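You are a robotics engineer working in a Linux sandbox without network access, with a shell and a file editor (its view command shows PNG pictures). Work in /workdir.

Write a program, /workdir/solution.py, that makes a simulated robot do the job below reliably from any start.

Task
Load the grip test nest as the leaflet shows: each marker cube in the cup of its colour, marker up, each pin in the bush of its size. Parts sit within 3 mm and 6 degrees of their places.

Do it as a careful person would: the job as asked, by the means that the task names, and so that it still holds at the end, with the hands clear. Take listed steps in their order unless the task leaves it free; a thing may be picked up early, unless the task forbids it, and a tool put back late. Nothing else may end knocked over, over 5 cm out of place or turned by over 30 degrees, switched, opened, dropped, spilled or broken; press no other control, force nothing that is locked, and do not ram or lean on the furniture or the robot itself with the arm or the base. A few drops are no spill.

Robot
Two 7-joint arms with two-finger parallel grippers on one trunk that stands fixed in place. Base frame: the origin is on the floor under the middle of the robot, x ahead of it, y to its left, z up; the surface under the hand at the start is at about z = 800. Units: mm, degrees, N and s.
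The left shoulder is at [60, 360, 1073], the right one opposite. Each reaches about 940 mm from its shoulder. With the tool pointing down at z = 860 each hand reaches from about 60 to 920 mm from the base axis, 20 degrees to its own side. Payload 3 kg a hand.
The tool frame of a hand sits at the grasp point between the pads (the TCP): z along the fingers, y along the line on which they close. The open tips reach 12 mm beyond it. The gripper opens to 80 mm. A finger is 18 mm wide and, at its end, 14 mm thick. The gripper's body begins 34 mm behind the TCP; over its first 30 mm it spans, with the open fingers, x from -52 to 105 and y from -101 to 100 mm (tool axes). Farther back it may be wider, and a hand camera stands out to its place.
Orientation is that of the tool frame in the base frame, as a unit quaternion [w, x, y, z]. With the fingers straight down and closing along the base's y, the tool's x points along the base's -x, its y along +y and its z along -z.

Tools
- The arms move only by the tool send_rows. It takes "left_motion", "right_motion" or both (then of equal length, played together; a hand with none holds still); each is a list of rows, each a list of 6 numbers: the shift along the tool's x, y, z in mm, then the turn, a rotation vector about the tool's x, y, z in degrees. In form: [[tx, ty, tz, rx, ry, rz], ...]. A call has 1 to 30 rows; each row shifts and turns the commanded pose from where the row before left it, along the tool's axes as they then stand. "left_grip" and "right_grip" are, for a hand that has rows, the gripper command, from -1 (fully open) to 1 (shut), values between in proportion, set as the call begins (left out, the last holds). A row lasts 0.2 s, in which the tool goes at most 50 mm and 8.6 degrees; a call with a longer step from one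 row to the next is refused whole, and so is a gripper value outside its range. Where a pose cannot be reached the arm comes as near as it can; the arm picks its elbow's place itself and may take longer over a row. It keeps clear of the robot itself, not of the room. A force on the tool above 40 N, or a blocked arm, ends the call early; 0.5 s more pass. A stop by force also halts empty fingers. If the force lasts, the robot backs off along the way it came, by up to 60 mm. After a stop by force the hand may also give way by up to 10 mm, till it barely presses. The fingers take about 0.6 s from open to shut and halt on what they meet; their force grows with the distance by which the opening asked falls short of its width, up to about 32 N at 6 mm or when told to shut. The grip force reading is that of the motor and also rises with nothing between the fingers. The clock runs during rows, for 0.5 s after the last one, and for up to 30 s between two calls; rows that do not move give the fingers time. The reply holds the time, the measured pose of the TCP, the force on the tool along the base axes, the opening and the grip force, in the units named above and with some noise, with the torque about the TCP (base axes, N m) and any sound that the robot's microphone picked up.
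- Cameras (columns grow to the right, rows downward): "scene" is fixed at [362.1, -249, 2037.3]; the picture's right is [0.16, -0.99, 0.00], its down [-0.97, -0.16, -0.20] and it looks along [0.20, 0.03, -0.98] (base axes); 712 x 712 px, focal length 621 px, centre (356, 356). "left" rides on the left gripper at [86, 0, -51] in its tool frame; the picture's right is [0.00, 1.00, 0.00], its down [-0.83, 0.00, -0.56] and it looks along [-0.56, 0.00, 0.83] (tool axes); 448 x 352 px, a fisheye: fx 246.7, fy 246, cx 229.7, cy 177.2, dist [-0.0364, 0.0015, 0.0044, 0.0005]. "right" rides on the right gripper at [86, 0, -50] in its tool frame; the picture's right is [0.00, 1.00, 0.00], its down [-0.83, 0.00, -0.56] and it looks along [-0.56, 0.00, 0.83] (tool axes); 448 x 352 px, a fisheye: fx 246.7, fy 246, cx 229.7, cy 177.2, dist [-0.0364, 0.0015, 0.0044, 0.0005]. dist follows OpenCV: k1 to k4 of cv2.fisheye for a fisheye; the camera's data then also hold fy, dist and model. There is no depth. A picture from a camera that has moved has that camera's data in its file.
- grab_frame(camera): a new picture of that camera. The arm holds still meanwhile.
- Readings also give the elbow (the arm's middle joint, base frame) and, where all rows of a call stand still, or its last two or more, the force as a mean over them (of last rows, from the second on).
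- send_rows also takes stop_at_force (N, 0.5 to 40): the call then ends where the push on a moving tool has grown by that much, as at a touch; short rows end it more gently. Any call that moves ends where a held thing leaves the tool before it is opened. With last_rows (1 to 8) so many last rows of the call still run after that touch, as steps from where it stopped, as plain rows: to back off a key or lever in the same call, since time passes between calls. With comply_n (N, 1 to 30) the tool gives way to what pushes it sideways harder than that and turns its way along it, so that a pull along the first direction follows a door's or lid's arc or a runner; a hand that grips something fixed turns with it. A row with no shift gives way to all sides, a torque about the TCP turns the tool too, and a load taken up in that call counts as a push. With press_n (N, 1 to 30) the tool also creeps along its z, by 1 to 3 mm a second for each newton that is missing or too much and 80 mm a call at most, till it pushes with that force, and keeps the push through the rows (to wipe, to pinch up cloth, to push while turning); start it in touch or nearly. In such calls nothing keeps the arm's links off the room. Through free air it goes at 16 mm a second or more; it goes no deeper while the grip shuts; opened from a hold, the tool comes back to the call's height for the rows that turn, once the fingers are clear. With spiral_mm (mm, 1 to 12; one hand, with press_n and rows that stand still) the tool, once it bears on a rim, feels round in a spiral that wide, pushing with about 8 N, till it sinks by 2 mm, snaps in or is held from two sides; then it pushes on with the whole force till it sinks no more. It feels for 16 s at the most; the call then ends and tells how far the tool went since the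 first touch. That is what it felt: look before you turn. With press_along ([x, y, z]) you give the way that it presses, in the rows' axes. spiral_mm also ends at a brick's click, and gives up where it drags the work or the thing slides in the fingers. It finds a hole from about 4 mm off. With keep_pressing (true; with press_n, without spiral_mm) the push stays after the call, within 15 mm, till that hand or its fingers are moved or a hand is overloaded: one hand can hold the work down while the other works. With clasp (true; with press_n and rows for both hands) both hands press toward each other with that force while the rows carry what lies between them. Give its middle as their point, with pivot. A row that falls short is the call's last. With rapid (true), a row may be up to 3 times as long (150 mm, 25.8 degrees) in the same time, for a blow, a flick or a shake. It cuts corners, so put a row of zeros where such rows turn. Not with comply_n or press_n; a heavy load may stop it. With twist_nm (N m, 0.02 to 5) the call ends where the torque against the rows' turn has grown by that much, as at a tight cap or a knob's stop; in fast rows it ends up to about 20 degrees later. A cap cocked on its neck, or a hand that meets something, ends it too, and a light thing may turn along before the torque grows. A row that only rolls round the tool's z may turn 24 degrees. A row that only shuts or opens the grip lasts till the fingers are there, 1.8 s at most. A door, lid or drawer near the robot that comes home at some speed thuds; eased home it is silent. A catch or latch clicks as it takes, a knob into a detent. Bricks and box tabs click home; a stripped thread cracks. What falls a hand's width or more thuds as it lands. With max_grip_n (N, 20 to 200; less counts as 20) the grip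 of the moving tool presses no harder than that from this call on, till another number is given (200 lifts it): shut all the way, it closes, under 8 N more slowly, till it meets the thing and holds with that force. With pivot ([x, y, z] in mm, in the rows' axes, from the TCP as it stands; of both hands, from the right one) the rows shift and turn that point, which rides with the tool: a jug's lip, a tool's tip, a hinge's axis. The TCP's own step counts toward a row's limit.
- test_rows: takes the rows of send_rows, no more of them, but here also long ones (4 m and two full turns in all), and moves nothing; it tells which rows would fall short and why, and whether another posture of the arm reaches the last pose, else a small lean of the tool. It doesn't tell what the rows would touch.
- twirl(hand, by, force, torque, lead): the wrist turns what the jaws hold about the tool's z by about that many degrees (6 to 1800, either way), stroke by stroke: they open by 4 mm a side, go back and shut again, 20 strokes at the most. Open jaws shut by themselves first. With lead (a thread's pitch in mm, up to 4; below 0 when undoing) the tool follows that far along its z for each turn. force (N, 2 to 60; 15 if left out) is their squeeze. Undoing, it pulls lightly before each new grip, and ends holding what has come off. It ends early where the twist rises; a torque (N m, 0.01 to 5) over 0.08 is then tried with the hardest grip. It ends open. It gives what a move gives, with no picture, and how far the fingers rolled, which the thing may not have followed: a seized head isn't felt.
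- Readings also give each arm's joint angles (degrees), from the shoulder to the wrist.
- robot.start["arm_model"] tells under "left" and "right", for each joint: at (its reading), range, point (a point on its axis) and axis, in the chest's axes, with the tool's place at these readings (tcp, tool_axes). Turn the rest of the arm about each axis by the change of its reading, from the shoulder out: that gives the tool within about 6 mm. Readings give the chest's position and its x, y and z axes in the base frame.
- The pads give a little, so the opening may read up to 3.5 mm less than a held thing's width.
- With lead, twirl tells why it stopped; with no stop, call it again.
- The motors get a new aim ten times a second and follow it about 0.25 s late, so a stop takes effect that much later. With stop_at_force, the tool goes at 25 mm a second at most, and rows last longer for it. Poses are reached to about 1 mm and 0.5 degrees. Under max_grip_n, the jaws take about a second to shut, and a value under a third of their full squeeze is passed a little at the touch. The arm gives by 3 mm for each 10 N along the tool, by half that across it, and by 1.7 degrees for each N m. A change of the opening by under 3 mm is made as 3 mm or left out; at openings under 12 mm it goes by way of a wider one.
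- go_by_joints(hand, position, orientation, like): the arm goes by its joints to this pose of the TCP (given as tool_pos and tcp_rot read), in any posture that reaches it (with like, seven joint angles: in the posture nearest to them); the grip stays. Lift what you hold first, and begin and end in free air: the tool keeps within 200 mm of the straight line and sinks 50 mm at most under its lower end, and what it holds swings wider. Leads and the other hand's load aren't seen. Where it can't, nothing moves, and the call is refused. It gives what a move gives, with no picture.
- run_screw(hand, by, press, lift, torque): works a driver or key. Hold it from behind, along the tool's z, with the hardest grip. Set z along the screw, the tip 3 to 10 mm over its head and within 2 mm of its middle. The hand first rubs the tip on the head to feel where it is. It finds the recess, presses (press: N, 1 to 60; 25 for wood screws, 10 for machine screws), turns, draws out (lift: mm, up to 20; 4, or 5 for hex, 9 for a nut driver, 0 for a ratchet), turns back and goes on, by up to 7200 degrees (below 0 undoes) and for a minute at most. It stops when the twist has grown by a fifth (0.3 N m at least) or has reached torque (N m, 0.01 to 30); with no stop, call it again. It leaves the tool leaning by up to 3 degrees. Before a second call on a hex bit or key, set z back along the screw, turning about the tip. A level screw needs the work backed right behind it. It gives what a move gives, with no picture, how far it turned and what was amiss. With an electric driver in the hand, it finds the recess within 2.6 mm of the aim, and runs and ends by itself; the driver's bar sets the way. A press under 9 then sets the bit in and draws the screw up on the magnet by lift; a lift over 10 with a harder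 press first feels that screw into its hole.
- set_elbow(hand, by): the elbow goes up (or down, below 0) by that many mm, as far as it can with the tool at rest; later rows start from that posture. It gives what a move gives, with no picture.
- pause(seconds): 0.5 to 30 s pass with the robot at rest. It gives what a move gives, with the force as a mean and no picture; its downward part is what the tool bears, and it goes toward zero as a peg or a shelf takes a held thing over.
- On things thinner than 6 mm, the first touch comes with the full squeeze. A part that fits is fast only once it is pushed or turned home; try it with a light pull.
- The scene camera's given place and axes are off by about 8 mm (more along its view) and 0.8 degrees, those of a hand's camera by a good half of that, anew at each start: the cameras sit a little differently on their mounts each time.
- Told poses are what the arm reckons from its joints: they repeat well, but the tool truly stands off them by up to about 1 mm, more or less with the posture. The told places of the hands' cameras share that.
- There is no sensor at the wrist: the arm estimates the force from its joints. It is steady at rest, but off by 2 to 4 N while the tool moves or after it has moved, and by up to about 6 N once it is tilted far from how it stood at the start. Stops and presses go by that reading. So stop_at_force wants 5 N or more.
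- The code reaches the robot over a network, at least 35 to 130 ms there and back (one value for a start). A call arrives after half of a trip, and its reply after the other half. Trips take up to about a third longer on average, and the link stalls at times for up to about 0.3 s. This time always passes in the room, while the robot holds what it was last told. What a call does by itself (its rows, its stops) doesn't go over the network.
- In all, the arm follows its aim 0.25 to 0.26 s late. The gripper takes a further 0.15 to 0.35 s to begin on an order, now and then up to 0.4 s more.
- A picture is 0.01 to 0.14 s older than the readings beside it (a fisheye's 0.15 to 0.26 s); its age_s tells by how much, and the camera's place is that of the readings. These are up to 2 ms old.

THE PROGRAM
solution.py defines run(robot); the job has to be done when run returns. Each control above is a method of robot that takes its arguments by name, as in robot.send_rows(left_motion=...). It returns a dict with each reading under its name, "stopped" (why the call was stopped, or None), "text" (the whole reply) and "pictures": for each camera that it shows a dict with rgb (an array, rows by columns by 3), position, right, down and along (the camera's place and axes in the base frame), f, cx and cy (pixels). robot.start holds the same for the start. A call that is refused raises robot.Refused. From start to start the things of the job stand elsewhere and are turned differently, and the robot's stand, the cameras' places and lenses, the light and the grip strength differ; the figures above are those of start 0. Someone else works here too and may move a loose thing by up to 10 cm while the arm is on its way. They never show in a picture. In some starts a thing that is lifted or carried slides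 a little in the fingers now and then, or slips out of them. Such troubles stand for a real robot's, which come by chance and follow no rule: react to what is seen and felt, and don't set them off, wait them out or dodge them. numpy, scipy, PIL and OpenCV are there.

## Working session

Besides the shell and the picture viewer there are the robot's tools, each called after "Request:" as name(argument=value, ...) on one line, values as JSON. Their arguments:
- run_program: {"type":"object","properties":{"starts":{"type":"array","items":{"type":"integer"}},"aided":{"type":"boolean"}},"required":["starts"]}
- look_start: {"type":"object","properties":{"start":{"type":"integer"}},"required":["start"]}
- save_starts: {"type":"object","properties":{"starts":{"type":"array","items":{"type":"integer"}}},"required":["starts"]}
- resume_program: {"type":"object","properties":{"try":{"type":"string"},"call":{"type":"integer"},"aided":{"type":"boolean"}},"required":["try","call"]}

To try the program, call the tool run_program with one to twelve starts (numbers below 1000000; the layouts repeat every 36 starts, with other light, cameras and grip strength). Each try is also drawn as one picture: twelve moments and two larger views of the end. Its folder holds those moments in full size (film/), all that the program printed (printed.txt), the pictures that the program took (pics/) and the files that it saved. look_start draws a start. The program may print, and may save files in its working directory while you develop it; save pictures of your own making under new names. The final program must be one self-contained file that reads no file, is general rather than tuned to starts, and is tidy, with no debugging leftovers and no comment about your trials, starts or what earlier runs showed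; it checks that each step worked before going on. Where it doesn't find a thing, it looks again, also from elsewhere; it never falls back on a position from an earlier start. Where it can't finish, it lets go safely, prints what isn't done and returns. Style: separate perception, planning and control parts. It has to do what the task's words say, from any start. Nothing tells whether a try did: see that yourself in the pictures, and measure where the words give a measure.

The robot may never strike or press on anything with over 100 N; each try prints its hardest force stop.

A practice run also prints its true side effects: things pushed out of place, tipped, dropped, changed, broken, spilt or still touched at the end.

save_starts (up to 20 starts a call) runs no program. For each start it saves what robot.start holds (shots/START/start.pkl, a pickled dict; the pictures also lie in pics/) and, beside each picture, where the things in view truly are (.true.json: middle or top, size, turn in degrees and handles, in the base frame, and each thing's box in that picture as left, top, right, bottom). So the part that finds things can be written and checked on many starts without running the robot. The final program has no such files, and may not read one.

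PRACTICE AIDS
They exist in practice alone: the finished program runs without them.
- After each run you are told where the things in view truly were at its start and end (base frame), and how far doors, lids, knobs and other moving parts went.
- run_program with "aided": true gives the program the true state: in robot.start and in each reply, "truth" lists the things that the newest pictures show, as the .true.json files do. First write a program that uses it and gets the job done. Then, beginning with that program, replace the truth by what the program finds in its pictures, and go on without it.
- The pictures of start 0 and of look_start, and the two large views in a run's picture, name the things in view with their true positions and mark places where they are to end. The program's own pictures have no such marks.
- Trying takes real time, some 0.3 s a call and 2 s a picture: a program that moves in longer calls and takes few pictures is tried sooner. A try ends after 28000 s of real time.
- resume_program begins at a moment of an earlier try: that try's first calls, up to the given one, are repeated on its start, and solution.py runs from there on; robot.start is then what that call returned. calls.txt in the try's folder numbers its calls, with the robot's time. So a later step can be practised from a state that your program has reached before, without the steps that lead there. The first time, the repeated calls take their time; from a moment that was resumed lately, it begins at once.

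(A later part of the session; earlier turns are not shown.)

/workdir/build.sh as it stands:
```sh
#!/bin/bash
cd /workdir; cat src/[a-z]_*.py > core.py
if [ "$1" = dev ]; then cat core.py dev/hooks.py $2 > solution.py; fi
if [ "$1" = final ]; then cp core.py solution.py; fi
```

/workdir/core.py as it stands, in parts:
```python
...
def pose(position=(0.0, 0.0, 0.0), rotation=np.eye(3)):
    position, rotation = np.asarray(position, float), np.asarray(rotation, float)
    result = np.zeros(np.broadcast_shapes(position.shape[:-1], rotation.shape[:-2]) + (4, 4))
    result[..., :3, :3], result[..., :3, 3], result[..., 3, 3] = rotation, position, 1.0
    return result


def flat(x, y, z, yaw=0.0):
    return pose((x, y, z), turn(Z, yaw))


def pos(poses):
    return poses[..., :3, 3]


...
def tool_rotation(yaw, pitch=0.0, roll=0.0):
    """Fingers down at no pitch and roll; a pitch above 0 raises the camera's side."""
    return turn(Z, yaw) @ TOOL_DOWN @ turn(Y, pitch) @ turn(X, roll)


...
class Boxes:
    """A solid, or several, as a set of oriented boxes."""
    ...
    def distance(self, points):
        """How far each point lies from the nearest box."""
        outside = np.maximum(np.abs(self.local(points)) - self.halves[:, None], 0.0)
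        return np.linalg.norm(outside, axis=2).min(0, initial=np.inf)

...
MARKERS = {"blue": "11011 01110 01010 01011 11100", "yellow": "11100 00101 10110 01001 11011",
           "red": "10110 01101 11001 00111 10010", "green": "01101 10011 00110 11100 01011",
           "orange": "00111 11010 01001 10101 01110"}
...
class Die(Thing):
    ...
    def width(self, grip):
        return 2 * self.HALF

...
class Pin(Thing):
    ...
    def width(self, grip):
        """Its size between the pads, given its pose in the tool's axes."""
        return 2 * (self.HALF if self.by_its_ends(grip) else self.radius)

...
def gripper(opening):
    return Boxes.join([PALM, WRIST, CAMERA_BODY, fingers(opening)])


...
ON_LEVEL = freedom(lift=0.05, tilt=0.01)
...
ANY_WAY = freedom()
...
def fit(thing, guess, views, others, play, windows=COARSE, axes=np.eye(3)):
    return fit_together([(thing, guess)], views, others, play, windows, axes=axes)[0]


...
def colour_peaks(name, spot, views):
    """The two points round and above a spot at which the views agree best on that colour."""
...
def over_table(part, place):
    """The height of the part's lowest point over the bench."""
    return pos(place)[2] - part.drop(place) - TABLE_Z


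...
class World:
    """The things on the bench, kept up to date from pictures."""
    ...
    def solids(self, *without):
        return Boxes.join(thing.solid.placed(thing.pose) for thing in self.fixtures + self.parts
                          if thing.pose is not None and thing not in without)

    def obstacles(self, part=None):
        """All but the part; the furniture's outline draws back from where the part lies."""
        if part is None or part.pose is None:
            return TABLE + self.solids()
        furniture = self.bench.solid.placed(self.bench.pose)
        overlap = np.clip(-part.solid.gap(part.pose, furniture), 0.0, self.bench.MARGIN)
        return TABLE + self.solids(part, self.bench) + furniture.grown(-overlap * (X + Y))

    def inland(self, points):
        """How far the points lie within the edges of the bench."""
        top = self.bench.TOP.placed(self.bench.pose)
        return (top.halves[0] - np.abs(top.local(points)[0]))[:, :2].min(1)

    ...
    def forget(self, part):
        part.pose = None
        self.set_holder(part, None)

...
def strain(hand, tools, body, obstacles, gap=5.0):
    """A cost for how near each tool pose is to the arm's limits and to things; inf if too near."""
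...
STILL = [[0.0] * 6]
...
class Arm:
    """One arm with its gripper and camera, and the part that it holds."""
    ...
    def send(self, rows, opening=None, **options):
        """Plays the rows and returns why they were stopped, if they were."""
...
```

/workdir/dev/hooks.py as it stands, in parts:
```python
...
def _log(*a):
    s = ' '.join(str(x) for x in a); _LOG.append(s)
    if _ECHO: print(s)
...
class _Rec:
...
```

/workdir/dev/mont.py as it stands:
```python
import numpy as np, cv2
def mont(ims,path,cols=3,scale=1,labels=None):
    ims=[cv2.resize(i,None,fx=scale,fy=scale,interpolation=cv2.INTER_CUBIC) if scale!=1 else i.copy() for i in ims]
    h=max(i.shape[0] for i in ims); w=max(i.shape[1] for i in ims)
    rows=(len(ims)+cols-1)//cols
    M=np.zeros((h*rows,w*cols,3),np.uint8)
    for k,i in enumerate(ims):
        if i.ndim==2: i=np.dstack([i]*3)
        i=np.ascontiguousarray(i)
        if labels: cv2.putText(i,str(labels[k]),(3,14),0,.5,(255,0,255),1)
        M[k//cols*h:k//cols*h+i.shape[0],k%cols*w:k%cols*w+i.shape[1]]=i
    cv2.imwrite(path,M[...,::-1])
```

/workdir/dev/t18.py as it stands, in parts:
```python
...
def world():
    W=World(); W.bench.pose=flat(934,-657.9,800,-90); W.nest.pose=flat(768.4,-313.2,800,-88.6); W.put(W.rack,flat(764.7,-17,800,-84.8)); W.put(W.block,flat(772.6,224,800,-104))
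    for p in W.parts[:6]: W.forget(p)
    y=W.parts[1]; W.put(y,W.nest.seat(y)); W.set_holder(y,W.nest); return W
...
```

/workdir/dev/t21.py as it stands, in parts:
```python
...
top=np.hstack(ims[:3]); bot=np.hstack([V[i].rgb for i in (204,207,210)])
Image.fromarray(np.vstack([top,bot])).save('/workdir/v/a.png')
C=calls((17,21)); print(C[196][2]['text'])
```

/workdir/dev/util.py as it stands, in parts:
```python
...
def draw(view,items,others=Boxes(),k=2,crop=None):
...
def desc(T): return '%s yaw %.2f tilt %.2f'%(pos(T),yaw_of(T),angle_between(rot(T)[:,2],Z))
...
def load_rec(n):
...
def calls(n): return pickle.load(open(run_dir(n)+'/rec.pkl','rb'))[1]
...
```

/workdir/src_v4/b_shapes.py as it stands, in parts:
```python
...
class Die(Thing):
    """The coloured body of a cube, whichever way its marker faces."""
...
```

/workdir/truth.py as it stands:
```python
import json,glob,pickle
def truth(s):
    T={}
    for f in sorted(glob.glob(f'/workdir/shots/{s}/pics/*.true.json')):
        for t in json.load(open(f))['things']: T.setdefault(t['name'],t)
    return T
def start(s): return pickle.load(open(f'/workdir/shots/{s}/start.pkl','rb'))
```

```bash
cd /workdir; cat > dev/tumble.py <<'E'

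# ---- cubes dropped so that they tumble (practice only) ----
_travel = Arm.travel
_state = {}
def _faulty(self, goal, world, opening=None):
    if 'rng' not in _state: _state['rng'] = np.random.default_rng(int(self.robot.start['pictures']['scene']['rgb'][::7, ::7].sum()) + _SEED)
    rng = _state['rng']; part = self.part
    if part and part.name in MARKERS and part.name not in _state:
        for _ in range(200):
            a, b = pos(self.tool), pos(world.nest.pose); c = a + (b - a) * rng.random() + rng.normal(0, 90, 3); c[2] = 820
            R = tool_rotation(rng.uniform(0, 360), rng.uniform(50, 80))
            aim = pose(c * (1, 1, 0) + rng.uniform(880, 930) * Z, R)
            if world.solids(part).distance(c[None])[0] > 55 and world.inland(c[None])[0] > 130 and strain(self.hand, aim[None], gripper(60), world.obstacles(part), 20.0)[0] < 3: break
        try: _travel(self, aim, world)
        except (Slip, Blocked): raise
        except Setback: return _travel(self, goal, world, opening)
        _state[part.name] = 1
        self.part = None; w = part.width(self.grip)
        self.send([[0, 0, 0, 0, 3, 0], [0, 0, 0, 0, -3, 0]] * 2, opening=w + 12); _log('INJECT drop', part.name, pos(self.tool))
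        self.part = part
        return self.send(STILL * 6, opening=0.0)
    return _travel(self, goal, world, opening)
Arm.travel = _faulty
_SEED = 1
_call = _Rec.__getattr__
def _capped(s, name):
    if len(s.calls) > 1300: raise RuntimeError('too long')
    return _call(s, name)
_Rec.__getattr__ = _capped
E
./build.sh dev dev/tumble.py; python -c "import solution"; cat dev/summary.py
```

```text
import sys,re,glob,numpy as np
def arr(s): return np.array(s.split(),float)
for d in sorted(glob.glob('/workdir/runs/%s_*'%sys.argv[1])):
    L=open(d+'/log.txt').read().split('\n'); cam=None; last=None; out=[]; sc={}; F=0; cal=False
    for i,l in enumerate(L):
        m=re.match(r'#(\d+) pic (\w+)',l)
        if m: cam=m.group(2); n=m.group(1)
        cal|='calib scene' in l
        m=re.match(r'\s+sight (nest|rack|pin block) \d \[(.*?)\] y(\S+)',l)
        if m:
            p=np.r_[arr(m.group(2))[:2],float(m.group(3))]
            if cam=='scene' and cal: sc.setdefault(m.group(1),[]).append(p)
            if m.group(1)=='nest' and cam=='right' and cal:
                if last is not None and (np.hypot(*(p-last)[:2])>2.8 or abs(p[2]-last[2])>1.4): out.append('#%s %s'%(n,(p-last).round(1)))
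                last=p
        m=re.search(r' F \[(.*?)\]',l)
        if m: F=max(F,np.linalg.norm(arr(m.group(1).replace(',',' '))))
    print(d[-12:],'maxF %.0f'%F,'press',sum("'press_n'" in l for l in L),'spirals',sum('spiral_mm' in l for l in L),'nest',out,'| scene d',{k[:5]:(v[-1]-v[0]).round().tolist() for k,v in sc.items()})
    for l in L:
        if 'held' in l and ' d [' in l and np.abs(arr(l.split(' d [')[1].split(']')[0])).max()>3.5: print('     ',re.sub(r'\s+',' ',l))
    if len(sys.argv)>2:
        for l in L:
            if re.search('INJECT|DISCOVER|SETBACK|Traceback|PLAN.*(none|seat=False)|lost',l): print('   ',re.sub(r'\s+',' ',l)[:150])
```

Request:
run_program(starts=[3,14,22])

```text
start 3: the program ran to its end; ended at 1340 s after 703 calls; force stops 2, the hardest at 40 N; side effects: none; picture: runs/020_start3/film.png
truly, at the start (base frame, mm): grip test nest middle [650.0, -341.0, 827.0], turned -61.0 degrees; blue marker cube middle [757.0, -795.0, 819.0], turned -93.0 degrees; green marker cube middle [602.0, 13.0, 827.0], turned -112.0 degrees; orange marker cube middle [663.0, -12.0, 827.0], turned -112.0 degrees; red marker cube middle [627.0, 74.0, 827.0], turned -113.0 degrees; yellow marker cube middle [688.0, 49.0, 827.0], turned -113.0 degrees; copper pin middle [753.0, 198.0, 836.0], turned -89.0 degrees; steel pin middle [753.0, 240.0, 836.0], turned -89.0 degrees; brass pin middle [752.0, 282.0, 836.0], turned -89.0 degrees; blank sheet middle [692.0, -328.0, 800.0], its own corners [[543.0, -223.0, 800.0], [543.0, -433.0, 800.0], [840.0, -433.0, 800.0], [840.0, -223.0, 800.0]], 100% lying open; chequered calibration board middle [605.0, 235.0, 807.0], turned -86.0 degrees; parts scale tare button middle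 [564.0, 385.0, 819.0], slid to -0.0 (shut 0.0, open 2.0); pin block middle [753.0, 240.0, 815.0], turned -89.0 degrees; cube rack middle [633.0, 0.0, 811.0], turned -112.0 degrees; drop area sheet middle [687.0, -601.0, 800.0], its own corners [[538.0, -496.0, 800.0], [538.0, -706.0, 800.0], [835.0, -706.0, 800.0], [835.0, -496.0, 800.0]], 100% lying open; parts scale middle [650.0, 440.0, 809.0], turned -90.0 degrees
truly, at the end (base frame, mm): grip test nest middle [646.0, -341.0, 827.0], turned -60.0 degrees; blue marker cube middle [624.0, -354.0, 861.0], turned -15.0 degrees; green marker cube middle [541.0, -331.0, 831.0], turned -46.0 degrees; orange marker cube middle [600.0, -437.0, 831.0], turned -90.0 degrees; red marker cube middle [706.0, -376.0, 845.0], turned -60.0 degrees; yellow marker cube middle [646.0, -271.0, 845.0], turned -31.0 degrees; copper pin middle [705.0, -239.0, 838.0], turned 179.0 degrees; steel pin middle [734.0, -291.0, 838.0], turned -136.0 degrees; brass pin middle [765.0, -344.0, 838.0], turned -165.0 degrees
truly, parts that move: parts scale tare button slides from 0 (shut) to 2 (open) mm: -0 at the start, -0 to -0 on the way, -0 at the end; console power switch turns from -12 (shut) to 12 (open) degrees: 12 at the start, 12 to 12 on the way, 12 at the end; scan button slides from 0 (shut) to 3 (open) mm: -0 at the start, -0 to -0 on the way, -0 at the end; calibrate button slides from 0 (shut) to 3 (open) mm: -0 at the start, -0 to -0 on the way, -0 at the end; red stop button slides from 0 (shut) to 8 (open) mm: 0 at the start, 0 to 0 on the way, 0 at the end; clear button slides from 0 (shut) to 3 (open) mm: -0 at the start, -0 to -0 on the way, -0 at the end; clamp wheel turns from 0 (shut) to 360 (open) degrees: 350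 at the start, 350 to 350 on the way, 350 at the end; camera dial turns from -45 (shut) to 45 (open) degrees: -45 at the start, -45 to -45 on the way, -45 at the end
blue: it slipped out of the fingers
blue: it did not come to rest at the height of its place
yellow: it slipped out of the fingers
red: it slipped out of the fingers
green: it slipped out of the fingers
green: it did not come to rest at the height of its place
green: the fingers met something on the way down
orange: it slipped out of the fingers
orange: it did not come to rest at the height of its place
orange: the fingers met something on the way down
orange: it did not come to rest at the height of its place
All parts are in the nest.

start 14: the program ran to its end; ended at 1174 s after 607 calls; force stops 0; side effects: none; picture: runs/020_start14/film.png
truly, at the start (base frame, mm): grip test nest middle [702.0, -311.0, 827.0], turned -66.0 degrees; blue marker cube middle [757.0, -795.0, 819.0], turned -93.0 degrees; green marker cube middle [659.0, 23.0, 827.0], turned -100.0 degrees; orange marker cube middle [724.0, 11.0, 827.0], turned -100.0 degrees; red marker cube middle [670.0, 88.0, 827.0], turned -101.0 degrees; yellow marker cube middle [735.0, 76.0, 827.0], turned -101.0 degrees; copper pin middle [705.0, 225.0, 836.0], turned -127.0 degrees; steel pin middle [730.0, 259.0, 836.0], turned -127.0 degrees; brass pin middle [755.0, 292.0, 836.0], turned -127.0 degrees; chequered calibration board middle [605.0, 235.0, 807.0], turned -86.0 degrees; parts scale tare button middle [564.0, 385.0, 819.0], slid to -0.0 (shut 0.0, open 2.0); blank sheet middle [692.0, -328.0, 800.0], its own corners [[544.0, -223.0, 800.0], [543.0, -433.0, 800.0], [840.0, -433.0, 800.0], [840.0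, -223.0, 800.0]], 100% lying open; pin block middle [730.0, 259.0, 815.0], turned -127.0 degrees; cube rack middle [691.0, 17.0, 811.0], turned -100.0 degrees; parts scale middle [650.0, 440.0, 809.0], turned -90.0 degrees
truly, at the end (base frame, mm): grip test nest middle [700.0, -312.0, 827.0], turned -65.0 degrees; blue marker cube middle [676.0, -323.0, 861.0], turned -20.0 degrees; green marker cube middle [596.0, -294.0, 831.0], turned -50.0 degrees; orange marker cube middle [647.0, -404.0, 831.0], turned -95.0 degrees; red marker cube middle [758.0, -352.0, 845.0], turned -65.0 degrees; yellow marker cube middle [707.0, -243.0, 845.0], turned -35.0 degrees; copper pin middle [767.0, -214.0, 838.0], turned 116.0 degrees; steel pin middle [793.0, -269.0, 838.0], turned 145.0 degrees; brass pin middle [819.0, -324.0, 838.0], turned 175.0 degrees
truly, parts that move: parts scale tare button slides from 0 (shut) to 2 (open) mm: -0 at the start, -0 to -0 on the way, -0 at the end; console power switch turns from -12 (shut) to 12 (open) degrees: 12 at the start, 12 to 12 on the way, 12 at the end; clear button slides from 0 (shut) to 3 (open) mm: -0 at the start, -0 to -0 on the way, -0 at the end; scan button slides from 0 (shut) to 3 (open) mm: -0 at the start, -0 to -0 on the way, -0 at the end; calibrate button slides from 0 (shut) to 3 (open) mm: -0 at the start, -0 to -0 on the way, -0 at the end; red stop button slides from 0 (shut) to 8 (open) mm: 0 at the start, 0 to 0 on the way, 0 at the end; clamp wheel turns from 0 (shut) to 360 (open) degrees: 350 at the start, 350 to 350 on the way, 350 at the end; camera dial turns from -45 (shut) to 45 (open) degrees: -45 at the start, -45 to -45 on the way, -45 at the end
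blue: it slipped out of the fingers
blue: it did not come to rest at the height of its place
yellow: it slipped out of the fingers
red: it slipped out of the fingers
green: it slipped out of the fingers
green: it did not come to rest at the height of its place
orange: it slipped out of the fingers
All parts are in the nest.

start 22: the program ran to its end; ended at 1332 s after 722 calls; force stops 1, the hardest at 40 N; side effects: none; picture: runs/020_start22/film.png
truly, at the start (base frame, mm): grip test nest middle [667.0, -365.0, 827.0], turned -95.0 degrees; blue marker cube middle [707.0, -845.0, 819.0], turned -93.0 degrees; green marker cube middle [646.0, -54.0, 827.0], turned -101.0 degrees; orange marker cube middle [711.0, -67.0, 827.0], turned -101.0 degrees; red marker cube middle [659.0, 11.0, 827.0], turned -102.0 degrees; yellow marker cube middle [723.0, -2.0, 827.0], turned -102.0 degrees; copper pin middle [756.0, 179.0, 836.0], turned -91.0 degrees; steel pin middle [757.0, 221.0, 836.0], turned -91.0 degrees; brass pin middle [758.0, 263.0, 836.0], turned -91.0 degrees; chequered calibration board middle [555.0, 185.0, 807.0], turned -86.0 degrees; parts scale tare button middle [514.0, 335.0, 819.0], slid to -0.0 (shut 0.0, open 2.0); pin block middle [757.0, 221.0, 815.0], turned -91.0 degrees; parts scale middle [600.0, 390.0, 809.0], turned -90.0 degrees; blank sheet middle [642.0, -378.0, 800.0], its own corners [[493.0, -273.0, 800.0], [493.0, -483.0, 800.0], [790.0, -483.0, 800.0], [790.0, -273.0, 800.0]], 100% lying open; sponge middle [790.0, 400.0, 816.0]; red stop button middle [885.0, 95.0, 870.0], slid to 0.0 (shut 0.0, open 8.0)
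truly, at the end (base frame, mm): grip test nest middle [671.0, -365.0, 827.0], turned -96.0 degrees; blue marker cube middle [645.0, -361.0, 861.0], turned -51.0 degrees; green marker cube middle [591.0, -295.0, 831.0], turned -80.0 degrees; orange marker cube middle [578.0, -417.0, 831.0], turned -125.0 degrees; red marker cube middle [700.0, -429.0, 845.0], turned -96.0 degrees; yellow marker cube middle [712.0, -307.0, 845.0], turned -66.0 degrees; copper pin middle [779.0, -316.0, 838.0], turned -171.0 degrees; steel pin middle [772.0, -376.0, 838.0], turned -124.0 degrees; brass pin middle [766.0, -436.0, 838.0], turned -157.0 degrees
truly, parts that move: parts scale tare button slides from 0 (shut) to 2 (open) mm: -0 at the start, -0 to -0 on the way, -0 at the end; red stop button slides from 0 (shut) to 8 (open) mm: 0 at the start, 0 to 0 on the way, 0 at the end; console power switch turns from -12 (shut) to 12 (open) degrees: 12 at the start, 12 to 12 on the way, 12 at the end; clear button slides from 0 (shut) to 3 (open) mm: -0 at the start, -0 to -0 on the way, -0 at the end; scan button slides from 0 (shut) to 3 (open) mm: -0 at the start, -0 to -0 on the way, -0 at the end; calibrate button slides from 0 (shut) to 3 (open) mm: -0 at the start, -0 to -0 on the way, -0 at the end; clamp wheel turns from 0 (shut) to 360 (open) degrees: 350 at the start, 350 to 350 on the way, 350 at the end; camera dial turns from -45 (shut) to 45 (open) degrees: -45 at the start, -45 to -45 on the way, -45 at the end
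blue: it slipped out of the fingers
yellow: it slipped out of the fingers
yellow: the fingers met something on the way down
red: it slipped out of the fingers
green: it slipped out of the fingers
orange: it slipped out of the fingers
orange: the fingers met something on the way down
orange: the fingers met something on the way down
All parts are in the nest.
```

```bash
cd /workdir; for s in 3 14 22; do echo == $s; grep -n -B9 "SETBACK it did not\|SETBACK the fingers" runs/020_start$s/log.txt | grep -v "sight nest\|pic " | sed 's/ q \[[^]]*\]//; s/\[.stop_at_force.\]/SF/; s/stopped in row/row/; s/(right hand)//; s/  */ /g' | cut -c1-150; done; grep -n "40 N\|above 40\|force" runs/020_start*/log.txt | grep -v "stop_at_force" | cut -c1-220
```

```text
== 3
101- held blue [4.84 1.65 8.16] d [-0.02 -0.01 -0.06 0.02 -0.19 0.04] m0.91 n60 1.0s
103-#68 112s r 3 [622.4, -361.4, 879.6] [-106.5 62.2 -0.3] w 37.4 F [1.5, 1.6, 4.3] 
104-#69 114s r 3 [622.3, -361.6, 878.6] [-106.5 62.2 -0.2] w 37.4 F [1.6, 1.6, 2.8] 
105-#70 115s r 3 [622.2, -362.5, 876.7] [-106.5 62.2 -0.3] w 37.4 F [1.4, 2.3, 2.5] 
106-#71 116s r 14 [622.5, -362.4, 873.4] [-106.5 62.2 -0.2] w 37.4 F [2.1, -0.1, 2.8] SF row 6 : the force on the tool changed 
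107-#72 119s r 15 [623.6, -361.9, 867.8] [-106.5 61.8 -0.2] w 37.4 F [2.6, -1.1, 4.2] ['press_n', 'press_along'] row 9 : the force on the tool passed 
108-#73 120s r 5 [623.0, -361.8, 897.0] [-106.5 62. -0.4] w 37.4 F [2.7, 1.6, 2.4] 
109:SETBACK it did not come to rest at the height of its place
--
524-#391 744s r 17 [532.3, -332.6, 853.0] [-136.2 61.6 0.1] w 37.4 F [2.9, 2.0, 5.5] SF 
526- held green [4.35 1.65 9.39] d [-0.01 -0.01 -0.04 -0.03 -0.13 0.04] m0.91 n64 1.0s
528-#393 746s r 3 [533.0, -333.6, 851.2] [-136.2 61.7 0.3] w 37.4 F [2.9, 2.3, 4.0] 
529-#394 748s r 15 [533.0, -333.5, 844.7] [-136. 61.7 0.2] w 37.4 F [2.0, 1.3, 4.0] SF row 6 : the force on the tool changed 
530-#395 752s r 15 [533.2, -333.6, 844.6] [-136.6 61.8 0.6] w 37.4 F [1.5, 1.1, 10.9] ['press_n', 'press_along'] 
531-#396 753s r 5 [533.0, -333.5, 866.8] [-136.6 61.8 0.6] w 37.4 F [2.7, 2.9, 2.6] 
532:SETBACK it did not come to rest at the height of its place
--
539-#402 769s r 4 [458.0, -500.9, 829.9] [-19.9 -27.2 0.2] w 49.5 F [1.4, 0.5, 5.8] ['right_grip'] 
540-#403 771s r 7 [458.0, -500.5, 894.4] [-19.9 -27.2 0.2] w 49.5 F [0.8, 1.7, 3.9] 
541-PLAN green right cost 16.8 open 50 0.5s
542-#405 774s r 5 [451.2, -496.8, 924.4] [-20.2 -33. 0. ] w 49.5 F [2.1, 0.6, 4.7] ['right_grip'] 
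544- sight green 1 [ 459.05 -499.9 819.49] y69.4 t89.7 m0.94 n91 d [-0.95 0.1 0.49 0.18 0.22 -0.37] 0.1s
545-#407 776s r 5 [451.0, -497.1, 884.9] [-20.7 -33.1 -0. ] w 49.5 F [1.2, 2.3, 4.9] 
546-#408 779s r 18 [452.0, -497.9, 852.6] [-20.7 -32.6 0.2] w 49.5 F [1.8, 2.3, 5.4] SF 
547-#409 781s r 6 [451.9, -497.5, 895.0] [-20.7 -32.6 0.2] w 49.5 F [1.9, 2.0, 1.5] 
548:SETBACK the fingers met something on the way down
--
648- held orange [6.57 1.59 9.92] d [-0.01 -0.01 -0.04 -0.03 -0.11 0.05] m0.92 n66 0.9s
650-#487 912s r 3 [599.0, -446.4, 850.3] [-91. 61.9 0.2] w 37.4 F [2.0, 0.1, 4.6] 
651-#488 913s r 3 [600.1, -446.5, 848.1] [-91. 61.9 0.2] w 37.4 F [2.2, 1.3, 4.7] 
652-#489 914s r 3 [599.7, -446.4, 846.9] [-91. 61.9 0.2] w 37.4 F [2.0, 0.4, 4.7] 
653-#490 916s r 14 [599.7, -447.1, 837.8] [-91.1 62.2 0.1] w 37.4 F [1.7, -1.0, 5.2] SF row 8 : the force on the tool passed 
654-#491 920s r 15 [599.8, -447.2, 837.5] [-90.8 62.2 -0.1] w 37.4 F [1.6, -0.5, 9.6] ['press_n', 'press_along'] 
655-#492 922s r 5 [600.0, -446.7, 864.2] [-91. 62.1 0.2] w 37.4 F [3.4, -0.2, 0.4] 
656:SETBACK it did not come to rest at the height of its place
--
663-#498 936s r 4 [461.5, -503.3, 831.5] [-20. -27.3 0.7] w 49.5 F [1.3, 2.1, 4.3] ['right_grip'] 
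664-#499 938s r 7 [461.3, -502.5, 896.4] [-20.1 -27.3 0.7] w 49.5 F [2.3, 0.8, 0.9] 
665-PLAN orange right cost 16.9 open 50 0.5s
666-#501 940s r 5 [451.2, -496.9, 923.7] [-20.2 -32.9 -0.1] w 49.5 F [0.5, -0.2, 6.0] ['right_grip'] 
668- sight orange 1 [ 460.79 -501.16 819.16] y-75.6 t90.0 m0.94 n93 d [ 0.79 -1.16 0.16 0.07 0.02 -0.55] 0.1s
669-#503 942s r 5 [453.4, -498.2, 885.4] [-20.8 -33.3 -0.2] w 49.5 F [1.9, 1.0, 5.2] 
670-#504 945s r 18 [453.6, -498.2, 852.3] [-20.6 -32.8 0. ] w 49.5 F [0.8, 1.9, 5.1] SF 
671-#505 947s r 6 [453.3, -497.6, 895.1] [-20.6 -32.8 0. ] w 49.5 F [1.8, 2.2, 2.5] 
672:SETBACK the fingers met something on the way down
--
717-#543 1016s r 18 [599.9, -444.8, 852.9] [ 88.3 -39.7 -0.4] w 37.4 F [2.4, 0.6, 3.1] SF 
719- held orange [-7.77 1.55 7. ] d [ 0.17 0.01 -0.09 -0.04 0.41 -0.01] m0.79 n23 0.8s
721-#545 1019s r 3 [599.8, -444.8, 851.4] [ 88.3 -39.7 -0.4] w 37.4 F [2.7, 0.5, 4.0] 
722-#546 1020s r 3 [600.4, -445.0, 849.8] [ 88.3 -39.7 -0.4] w 37.4 F [1.2, -0.3, 3.4] 
723-#547 1022s r 14 [600.4, -445.7, 839.3] [ 88.5 -39.7 -0.4] w 37.4 F [0.5, -1.3, 4.2] SF row 9 : the force on the tool changed 
724-#548 1026s r 15 [600.5, -445.6, 839.1] [ 88.6 -39.6 -0.1] w 37.4 F [-1.3, -2.0, 9.1] ['press_n', 'press_along'] 
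725-#549 1028s r 5 [600.3, -445.3, 866.9] [ 88.7 -40. -0.1] w 37.4 F [3.1, 2.4, 1.4] 
726:SETBACK it did not come to rest at the height of its place
== 14
99- held blue [ 5.82 -0.99 9.45] d [ 1.13 -0.99 0.05 -0.08 -0.12 -0.06] m0.91 n60 0.9s
101-#67 111s r 11 [673.9, -332.6, 881.3] [-112.1 62.1 1.1] w 37.5 F [-2.8, -0.1, 1.3] SF 
103- held blue [ 5.81 -0.97 9.44] d [-0.01 0.01 -0.01 -0.04 -0.06 -0.03] m0.91 n60 1.0s
105-#69 115s r 16 [674.0, -332.2, 867.5] [-111.4 62.2 0.5] w 37.5 F [-3.1, 0.0, 2.8] SF row 11 : the force on the tool change 
106-#70 119s r 15 [674.0, -332.2, 867.2] [-111.4 62.4 0.3] w 37.5 F [-5.4, -0.6, 9.8] ['press_n', 'press_along'] 
107-#71 120s r 5 [673.7, -332.0, 894.6] [-111.5 62.2 0.5] w 37.5 F [-1.8, -0.9, 1.0] 
108:SETBACK it did not come to rest at the height of its place
--
479- held green [ 5.45 -0.88 8.61] d [ 0.72 -0.88 -0.32 0.05 -0.46 -0.03] m0.59 n43 0.8s
481-#350 663s r 18 [588.6, -284.5, 851.6] [129.6 62.5 -0.5] w 37.5 F [0.7, -0.7, 1.1] SF 
483- held green [ 5.44 -0.91 8.56] d [-0.01 -0.03 -0.05 0.08 -0.21 -0. ] m0.59 n43 0.8s
485-#352 666s r 16 [588.9, -284.8, 843.4] [129.7 62.5 -0.4] w 37.5 F [0.6, 0.9, 0.5] SF row 8 : the force on the tool changed 
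486-#353 670s r 15 [588.5, -285.0, 837.4] [129.3 62.8 -0.2] w 37.5 F [-1.7, -0.3, 11.0] ['press_n', 'press_along'] 
487-#354 671s r 5 [588.7, -284.6, 864.8] [129.8 62.3 -0.5] w 37.5 F [-0.6, -0.9, 0.3] 
488:SETBACK it did not come to rest at the height of its place
== 22
228- DISCOVER yellow [ 458.4 -177.32 818. ] 3 True [ 461.55 -180.82 816.8 ] y57.5 t90.0 m0.89 None 0.5s
229-PLAN yellow right cost 11.8 open 50 1.1s
230-#167 288s r 10 [462.0, -181.7, 921.8] [131.7 -27.7 0.2] w 49.6 F [-1.0, -0.1, 1.4] ['right_grip'] 
232- sight yellow 1 [ 461.66 -180.09 818.38] y-32.0 t89.8 m0.94 n93 d [ 0.11 0.73 1.58 -0.17 -0.14 -1.08] 0.1s
233-#169 289s r 5 [461.3, -179.3, 884.9] [130.3 -27.9 -0.2] w 49.6 F [-1.8, 0.8, 1.3] 
234-#170 293s r 18 [461.7, -179.6, 852.8] [130.2 -27.8 -0.3] w 49.6 F [-0.6, 0.3, 2.3] SF row 13 : the force on the tool change 
235-#171 294s r 6 [461.5, -180.3, 894.6] [130.2 -27.7 -0.2] w 49.6 F [-1.0, 0.6, -1.3] 
236:SETBACK the fingers met something on the way down
--
685-#527 970s r 4 [451.1, -541.9, 827.0] [-20.9 58.1 0.4] w 49.6 F [-1.6, 0.0, 1.8] ['right_grip'] 
686-#528 972s r 7 [450.5, -541.6, 892.1] [-20.9 58.1 0.4] w 49.6 F [-0.8, 1.5, -0.3] 
687-PLAN orange right cost 17.1 open 50 0.5s
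688-#530 976s r 16 [431.6, -537.5, 923.5] [-19.6 -33. 0.2] w 49.6 F [1.0, 0.1, 2.5] ['right_grip'] 
690- sight orange 1 [ 439.73 -539.55 818.81] y69.8 t90.0 m0.94 n93 d [-0.27 0.45 -0.19 -0.07 0.02 -0.16] 0.1s
691-#532 978s r 5 [431.5, -536.1, 885.8] [-20. -33.1 0.1] w 49.6 F [1.7, -0.2, 2.3] 
692-#533 981s r 18 [431.8, -535.7, 852.9] [-20. -32.6 0. ] w 49.6 F [0.9, -0.6, 5.0] SF 
693-#534 983s r 6 [431.3, -535.9, 894.4] [-20.1 -32.4 0. ] w 49.6 F [1.6, -0.5, 0.3] 
694:SETBACK the fingers met something on the way down
--
709- DISCOVER orange [ 435.55 -549.93 818. ] 3 True [ 440.57 -538.88 817.82] y70.3 t90.0 m0.88 None 0.5s
710-PLAN orange right cost 24.1 open 50 0.7s
711-#549 1004s r 12 [431.2, -535.6, 922.9] [-19.9 -32.8 -0.2] w 49.6 F [0.8, -1.7, 1.8] ['right_grip'] 
713- sight orange 1 [ 440.11 -539.14 819. ] y70.0 t89.9 m0.94 n93 d [-0.46 -0.27 1.17 -0.24 0.24 -0.29] 0.1s
714-#551 1006s r 5 [433.0, -536.5, 885.2] [-19.9 -33.2 -0.2] w 49.6 F [2.0, -1.1, 2.2] 
715-#552 1008s r 18 [432.3, -536.4, 852.9] [-19.9 -32.9 -0.2] w 49.6 F [2.4, -0.6, 3.1] SF 
716-#553 1010s r 6 [432.6, -536.7, 895.0] [-19.8 -32.8 -0.1] w 49.6 F [1.3, 0.1, 1.2] 
717:SETBACK the fingers met something on the way down
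runs/020_start3/log.txt:107:#72 119s r 15 [623.6, -361.9, 867.8] [-106.5   61.8   -0.2] w 37.4 F [2.6, -1.1, 4.2] q [-13  28  -3 121  76  67  34] ['press_n', 'press_along'] stopped in row 9 (right hand): the force on the
```

```bash
cd /workdir/dev; export OMP_NUM_THREADS=1; cat > t20.py <<'E'
from util import *
from PIL import Image
C=calls((20,3))
for n in (408,504): print(C[n-1][2]['text'].split('right_tool_pos')[1]); print(np.round(np.sum(C[n-1][1]['right_motion'],0),1))
E
timeout 200 python t20.py; sed -n 195,262p ../src/b_shapes.py;  grep -n "#17[0-2] \|#53[2-3] " ../runs/020_start22/log.txt | cut -c1-200
```

```text
: [452.0, -497.9, 852.6]
right_tcp_rot: [0.276, 0.173, 0.944, -0.052]
right_ft_force: [1.8, 2.3, 5.4]
right_ft_torque: [-0.25, 0.65, -0.02]
right_width: 49.5
right_gripper_force: 0.0
right_joint angles: [-12.0, 12.5, -6.6, 167.8, 0.5, -32.7, 2.3]
right_elbow: [203.0, -400.0, 1364.0]
right hand out of reach, approached as far as the arm can: row 12 (row 12: joint 6 at its end (1 is at the shoulder); short by 5.0 mm and 1.0 degrees)
right joints allow a turn about the tool's z of: [120.0, -220.0]
chest position: [-0.1, -0.0, 1073.0]
chest axes: [[1.0, 0.0, 0.0], [0.0, 1.0, 0.0], [0.0, 0.0, 1.0]]
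stops so far: 1, the hardest at 40 N
[30.4  0.2 45.7  0.   0.   0. ]
: [453.6, -498.2, 852.3]
right_tcp_rot: [0.278, 0.172, 0.944, -0.051]
right_ft_force: [0.8, 1.9, 5.1]
right_ft_torque: [-0.13, 0.31, -0.07]
right_width: 49.5
right_gripper_force: 0.0
right_joint angles: [-12.6, 12.8, -6.3, 167.5, -0.3, -33.0, 2.6]
right_elbow: [204.1, -402.0, 1362.9]
right hand out of reach, approached as far as the arm can: row 12 (row 12: joint 6 at its end (1 is at the shoulder); short by 5.0 mm and 1.0 degrees)
right joints allow a turn about the tool's z of: [120.0, -220.0]
chest position: [-0.1, -0.0, 1073.0]
chest axes: [[1.0, 0.0, 0.0], [0.0, 1.0, 0.0], [0.0, 0.0, 1.0]]
stops so far: 2, the hardest at 40 N
[31.3 -0.3 45.7  0.   0.   0. ]
class Nest(Thing):
    """The plate with its cups and bushes; the origin is on the table under its middle."""

    PLATE = (98.0, 125.0, 8.0)
    CUPS = {"blue": (0.0, -25.5, 842.0, 45.0), "yellow": (-61.0, 35.5, 826.0, 30.0),
            "red": (61.0, 35.5, 826.0, 0.0), "green": (-61.0, -86.5, 812.0, 15.0),
            "orange": (61.0, -86.5, 812.0, -30.0)}
    CUP_INNER, CUP_OUTER, CUP_DEPTH = 20.25, 23.6, 12.0
    BUSHES = {"copper": (-60.0, 102.45), "steel": (0.0, 102.45), "brass": (60.0, 102.45)}
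    BUSH_PLAY, BUSH_WALL, BUSH_TOP, BUSH_FLOOR = 0.35, 4.4, 29.4, 8.0
    convex = False

    def __init__(self):
        super().__init__("nest")
        self.filled = set()
        x, y, top = self.PLATE
        inner, outer = self.CUP_INNER, self.CUP_OUTER
        solids = [Boxes.span((-x, x), (-y, y), (0, top))]
        for name in self.CUPS:
            floor = self.cup(name)
            solids.append(Boxes.span((-outer, outer), (-outer, outer), (-pos(floor)[2], 0), floor))
            solids += [Boxes.span((inner, outer), (-outer, outer), (0, self.CUP_DEPTH),
                                  floor @ flat(0, 0, 0, a)) for a in (0, 90, 180, 270)]
        for name, place in self.BUSHES.items():
            solids.append(Boxes.column(self.bore(name) + self.BUSH_WALL, (0, self.BUSH_TOP),
                                       flat(*place, 0)))
        self.solid = Boxes.join(solids)

    def cup(self, name):
        x, y, floor, yaw = self.CUPS[name]
        return flat(x, y, floor - TABLE_Z, yaw)

    def bore(self, name):
        return PIN_RADII[name] + self.BUSH_PLAY

    def slot(self, part):
        """Where a part belongs, in the nest's axes."""
        if part.name in self.CUPS:
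            return self.cup(part.name) @ pose(part.HALF * Z)
        return flat(*self.BUSHES[part.name], self.BUSH_FLOOR + part.HALF)

    def seat(self, part):
        return self.pose @ self.slot(part)

    def depth(self, part):
        """How deep a part sits in its seat."""
        return self.CUP_DEPTH if part.name in self.CUPS else self.BUSH_TOP - self.BUSH_FLOOR

    def edges(self, eye):
        groups = []
        for name, quarter in itertools.product(self.CUPS, (0, 90, 180, 270)):
            frame = self.cup(name) @ flat(0, 0, 0, quarter)
            groups.append(place_edges(self.wall_edges(name, transform(inverse(frame), eye)), frame))
        for name, place in self.BUSHES.items():
            top = np.array([*place, self.BUSH_TOP])
            outer = circle(top, self.bore(name) + self.BUSH_WALL, -BRIGHTER)
            wall = -np.sum(unit(eye - outer.points) * outer.inward, 1)
            groups += [pick_edges(outer, wall < -0.03),
                       edges(*pick_edges(outer, wall > 0.15)[:3], BRIGHTER)]
            if name not in self.filled:
                groups.append(circle(top, self.bore(name), -BRIGHTER))
        return join_edges(groups)

    def wall_edges(self, name, eye):
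        """Where the colour of the cup wall at +x ends, on its outer and its inner side."""
        groups, top = [], self.CUP_DEPTH * Z
        for x, outward in ((self.CUP_OUTER, X), (self.CUP_INNER, -X)):
            if (eye - x * X) @ outward > 0:
234:#170 293s r 18 [461.7, -179.6, 852.8] [130.2 -27.8  -0.3] w 49.6 F [-0.6, 0.3, 2.3] q [  23   12   -6  139   37   47 -143] ['stop_at_force'] stopped in row 13 (right hand): the force on the tool c
235:#171 294s r 6 [461.5, -180.3, 894.6] [130.2 -27.7  -0.2] w 49.6 F [-1.0, 0.6, -1.3] q [  23    6   -6  140   34   52 -139]   
691:#532 978s r 5 [431.5, -536.1, 885.8] [-20.  -33.1   0.1] w 49.6 F [1.7, -0.2, 2.3] q [  81  -12 -104  170   17  -27  -24]   
692:#533 981s r 18 [431.8, -535.7, 852.9] [-20.  -32.6   0. ] w 49.6 F [0.9, -0.6, 5.0] q [ 128  -13 -156  168    1  -32  -10] ['stop_at_force']  
```

```bash
cd /workdir/dev; export OMP_NUM_THREADS=1; cat > t20.py <<'E'
from util import *
from PIL import Image
C=calls((20,22))
for n in (170,): print(C[n-1][2]['text'].split('right_tool_pos')[1]); print(np.round(np.sum(C[n-1][1]['right_motion'],0),1))
del C
V,M=load_rec((20,22)); ks=[k for k in V if 160<k<190]; print(ks,[V[k].cam for k in ks])
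ks=[k for k in ks if V[k].cam!='scene']
Image.fromarray(np.hstack([V[k].rgb for k in ks[ks.index(168):][:3]])).save('/workdir/v/a.png')
E
timeout 200 python t20.py; sed -n 228,262p ../runs/020_start22/log.txt | cut -c1-170
```

```text
: [461.7, -179.6, 852.8]
right_tcp_rot: [-0.099, 0.881, -0.408, -0.219]
right_ft_force: [-0.6, 0.3, 2.3]
right_ft_torque: [-0.07, 0.01, -0.03]
right_width: 49.6
right_gripper_force: 0.1
right_joint angles: [22.8, 11.8, -5.5, 139.4, 37.3, 47.2, -143.0]
right_elbow: [197.0, -311.1, 1365.8]
right joints allow a turn about the tool's z of: [270.0, -70.0]
chest position: [-0.1, 0.0, 1072.9]
chest axes: [[1.0, 0.0, 0.0001], [0.0, 1.0, 0.0], [-0.0001, 0.0, 1.0]]
stopped in row 13 (right hand): the force on the tool changed by as much as was asked; the commanded pose now lies on the row's line, as far along as the tool got
[26.4  0.1 48.2  0.   0.   0. ]
[162, 165, 168, 175, 178, 181, 184] ['right', 'right', 'right', 'scene', 'right', 'right', 'right']
   DISCOVER yellow [ 458.4  -177.32  818.  ] 3 True [ 461.55 -180.82  816.8 ] y57.5 t90.0 m0.89 None 0.5s
PLAN yellow right cost 11.8 open 50 1.1s
#167 288s r 10 [462.0, -181.7, 921.8] [131.7 -27.7   0.2] w 49.6 F [-1.0, -0.1, 1.4] q [  23    2   -7  139   31   55 -138] ['right_grip']  
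#168 pic right
   sight yellow 1 [ 461.66 -180.09  818.38] y-32.0 t89.8 m0.94 n93 d [ 0.11  0.73  1.58 -0.17 -0.14 -1.08] 0.1s
#169 289s r 5 [461.3, -179.3, 884.9] [130.3 -27.9  -0.2] w 49.6 F [-1.8, 0.8, 1.3] q [  23    7   -6  140   34   51 -140]   
#170 293s r 18 [461.7, -179.6, 852.8] [130.2 -27.8  -0.3] w 49.6 F [-0.6, 0.3, 2.3] q [  23   12   -6  139   37   47 -143] ['stop_at_force'] stopped in row 13 (right hand
#171 294s r 6 [461.5, -180.3, 894.6] [130.2 -27.7  -0.2] w 49.6 F [-1.0, 0.6, -1.3] q [  23    6   -6  140   34   52 -139]   
SETBACK the fingers met something on the way down
#173 300s r 26 [321.7, -621.1, 1119.1] [-29.9   0.1  -0.2] w 49.6 F [0.7, 0.9, -0.1] q [-47 -34   2 144   1  70 -16]   
#174 302s r 0 [320.3, -619.8, 1120.0] [-29.9   0.   -0. ] w 49.6 F [-1.3, -1.6, 0.7] q [-19 -37 -22 144 -14  72  -2] ['hand', 'position', 'orientation', 'like']  
#175 pic scene
   sight bench 1 [ 839.8  -705.37  800.  ] y-87.1 t0.0 m0.92 n72 d [ 1.76  0.67  0.    0.   -0.    2.1 ] 0.0s
   sight nest 1 [ 667.95 -366.87  800.01] y-94.4 t0.0 m0.93 n327 d [-0.46 -1.23 -0.02  0.    0.   -0.13] 0.2s
   sight rack 1 [678.35 -62.79 800.  ] y-100.8 t0.0 m0.94 n129 d [-0.67 -0.39  0.06  0.14 -0.   -0.37] 0.1s
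   sight pin block 1 [755.79 219.27 800.  ] y-91.1 t0.0 m0.86 n176 d [ 0.45  0.07  0.    0.    0.   -0.15] 0.1s
   LEADS [[408.0, -207.0], [732.0, 12.0], [572.0, -409.0], [575.0, -316.0], [706.0, -286.0], [328.0, -216.0], [311.0, -322.0], [227.0, -197.0]]
#177 306s r 14 [374.0, -182.2, 957.2] [-36.4  -0.3   0. ] w 79.6 F [-0.4, -1.2, 1.5] q [  7 -24  25 160  15  43  55] ['right_grip']  
#178 pic right
#180 309s r 11 [404.2, -209.9, 963.5] [23.7 14.9 -0.4] w 79.6 F [-1.0, 0.2, 0.5] q [ 11 -12  13 147   3  60  -3] ['right_grip']  
#181 pic right
#183 312s r 11 [403.4, -249.7, 958.6] [83.8  0.2  0.3] w 79.6 F [1.1, -0.5, 1.2] q [ 18 -23   0 161   0  42 -66] ['right_grip']  
#184 pic right
   DISCOVER yellow [ 408.37 -207.42  818.  ] 3 False  None 13.2s
#186 329s r 18 [319.8, -620.0, 1120.0] [-30.3   0.3  -0.1] w 79.6 F [0.3, 0.5, 0.4] q [-31 -35 -12 144  -7  71  -8]   
#187 330s r 0 [319.9, -619.7, 1120.2] [-30.3   0.1   0. ] w 79.6 F [0.3, 0.4, 0.5] q [-19 -37 -22 144 -14  72  -2] ['hand', 'position', 'orientation', 'like']  
#189 335s l 19 [729.9, 54.2, 957.0] [-87.4   0.    0.3] w 79.6 F [0.0, 0.2, 0.3] q [ 21  41   5  76  -4  64 -61] ['left_grip']  
#190 pic left
#192 338s l 11 [694.9, 31.8, 957.5] [-27.2  -0.3  -0.3] w 79.6 F [1.0, 0.1, 0.2] q [30 36 -4 84  2 60 -1] ['left_grip']  
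#193 pic left
#195 341s l 11 [695.9, -11.3, 957.9] [32.3  0.2 -0.3] w 79.6 F [0.7, 1.1, 0.8] q [ 40  41 -14  75  10  65  58] ['left_grip']  
#196 pic left
   sight rack 3 [678.58 -61.04 799.87] y-101.1 t0.0 m0.85 n318 d [-0.43  1.36 -0.07  0.14 -0.   -0.63] 0.2s
   DISCOVER yellow [732.14  11.85 818.  ] 3 True [ 408.95 -209.14  817.5 ] y42.4 t180.0 m0.86 None 2.1s
PLAN yellow left cost 32.0 open 50 0.9s
```

View /workdir/v/a.png

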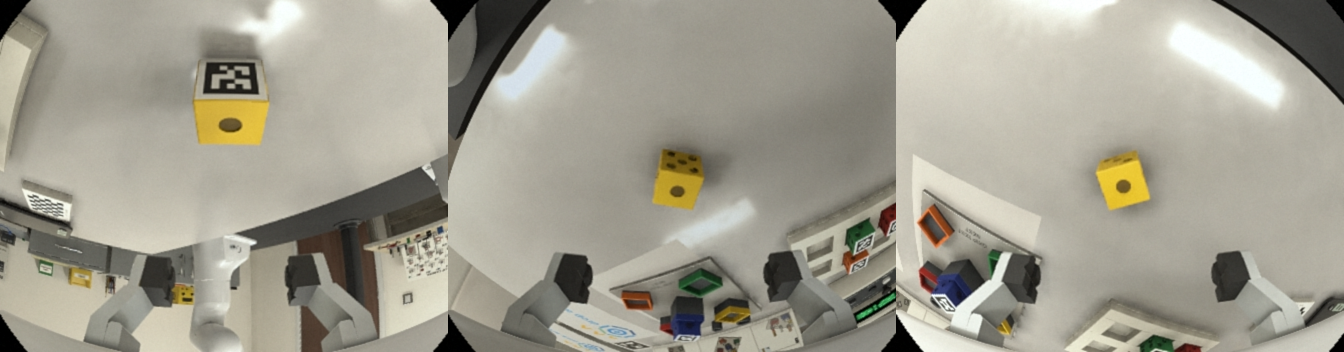

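```bash
cd /workdir/dev; export OMP_NUM_THREADS=1; cat > t20.py <<'E'
from util import *
from PIL import Image
V,M=load_rec((20,22)); vs=[V[k] for k in (178,181,184)]; pickle.dump(vs,open('/tmp/y.pkl','wb'))
W=World(); p=W.parts[1]; W.forget(p); W.bench.pose=flat(839.8,-705,800,-90)
d=Die('yellow'); print(colour_peaks('yellow',np.array([408.4,-207.4,818]),vs))
ims=[]
for yaw in (42.4,35,50):
    r=fit(d,flat(409,-209,819,yaw),vs,Boxes(),ANY_WAY); print(desc(r.pose),r.share,r.count,over_table(p,r.pose))
    for v in vs: q=fit(d,flat(409,-209,819,yaw),[v],Boxes(),ON_LEVEL); print('   ',desc(q.pose),q.share,q.count)
r=fit(d,flat(409,-209,819,42.4),vs,Boxes(),ANY_WAY)
Image.fromarray(np.hstack([draw(v,[(d,r.pose)],k=4,crop=400) for v in vs])).save('/workdir/v/a.png')
E
timeout 200 python t20.py; sed -n 59,75p ../src/b_shapes.py
```

```text
[array([ 408.4, -207.4,  830. ]), array([ 438.4, -201.4,  818. ])]
[ 411.39 -209.06  816.12] yaw 42.38 tilt 1.97 0.695906432748538 119.0 -3.735165190129578
    [ 408.21 -208.68  819.  ] yaw 39.74 tilt 0.00 0.9365079365079365 59.0
    [ 410.16 -209.84  819.  ] yaw 39.96 tilt 0.00 0.9777777777777777 44.0
    [ 411.68 -209.66  819.  ] yaw 40.87 tilt 0.00 0.7160493827160493 58.0
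[ 411.29 -208.98  816.34] yaw 42.37 tilt 2.05 0.7251461988304093 124.0 -3.578903299832632
    [ 408.2  -208.68  819.  ] yaw 39.73 tilt 0.00 0.9365079365079365 59.0
    [ 410.14 -209.82  819.  ] yaw 39.89 tilt 0.00 0.9777777777777777 44.0
    [ 411.67 -209.66  819.  ] yaw 40.83 tilt 0.00 0.7160493827160493 58.0
[ 411.43 -209.08  816.  ] yaw 42.31 tilt 1.88 0.6783625730994152 116.0 -3.812444078508065
    [ 408.21 -208.67  819.  ] yaw 39.75 tilt 0.00 0.9365079365079365 59.0
    [ 410.15 -209.82  819.  ] yaw 39.99 tilt 0.00 0.9777777777777777 44.0
    [ 411.69 -209.67  819.  ] yaw 40.85 tilt 0.00 0.7283950617283951 59.0
def box_edges(half, eye, outline, crease, count=7):
    """The outline and the creases of a box round the origin."""
    groups = []
    for i, j in ((0, 1), (0, 2), (1, 2)):
        along = np.eye(3)[3 - i - j]
        for a, b in itertools.product(np.outer((1, -1), np.eye(3)[i]), np.outer((1, -1), np.eye(3)[j])):
            middle = (a + b) * half
            facing = np.array([a, b]) @ unit(eye - middle)
            if facing.max() > 0.12 and np.abs(facing).min() > 0.03:
                inward = -b if facing[0] > facing[1] else -a
                contrast = crease if facing.min() > 0 else outline
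                groups.append(line(middle, along, 0.8 * half @ along, inward, contrast, count))
    return join_edges(groups)


class Marker:
    """A square black and white pattern in the plane z = 0, with a black frame on white."""
```

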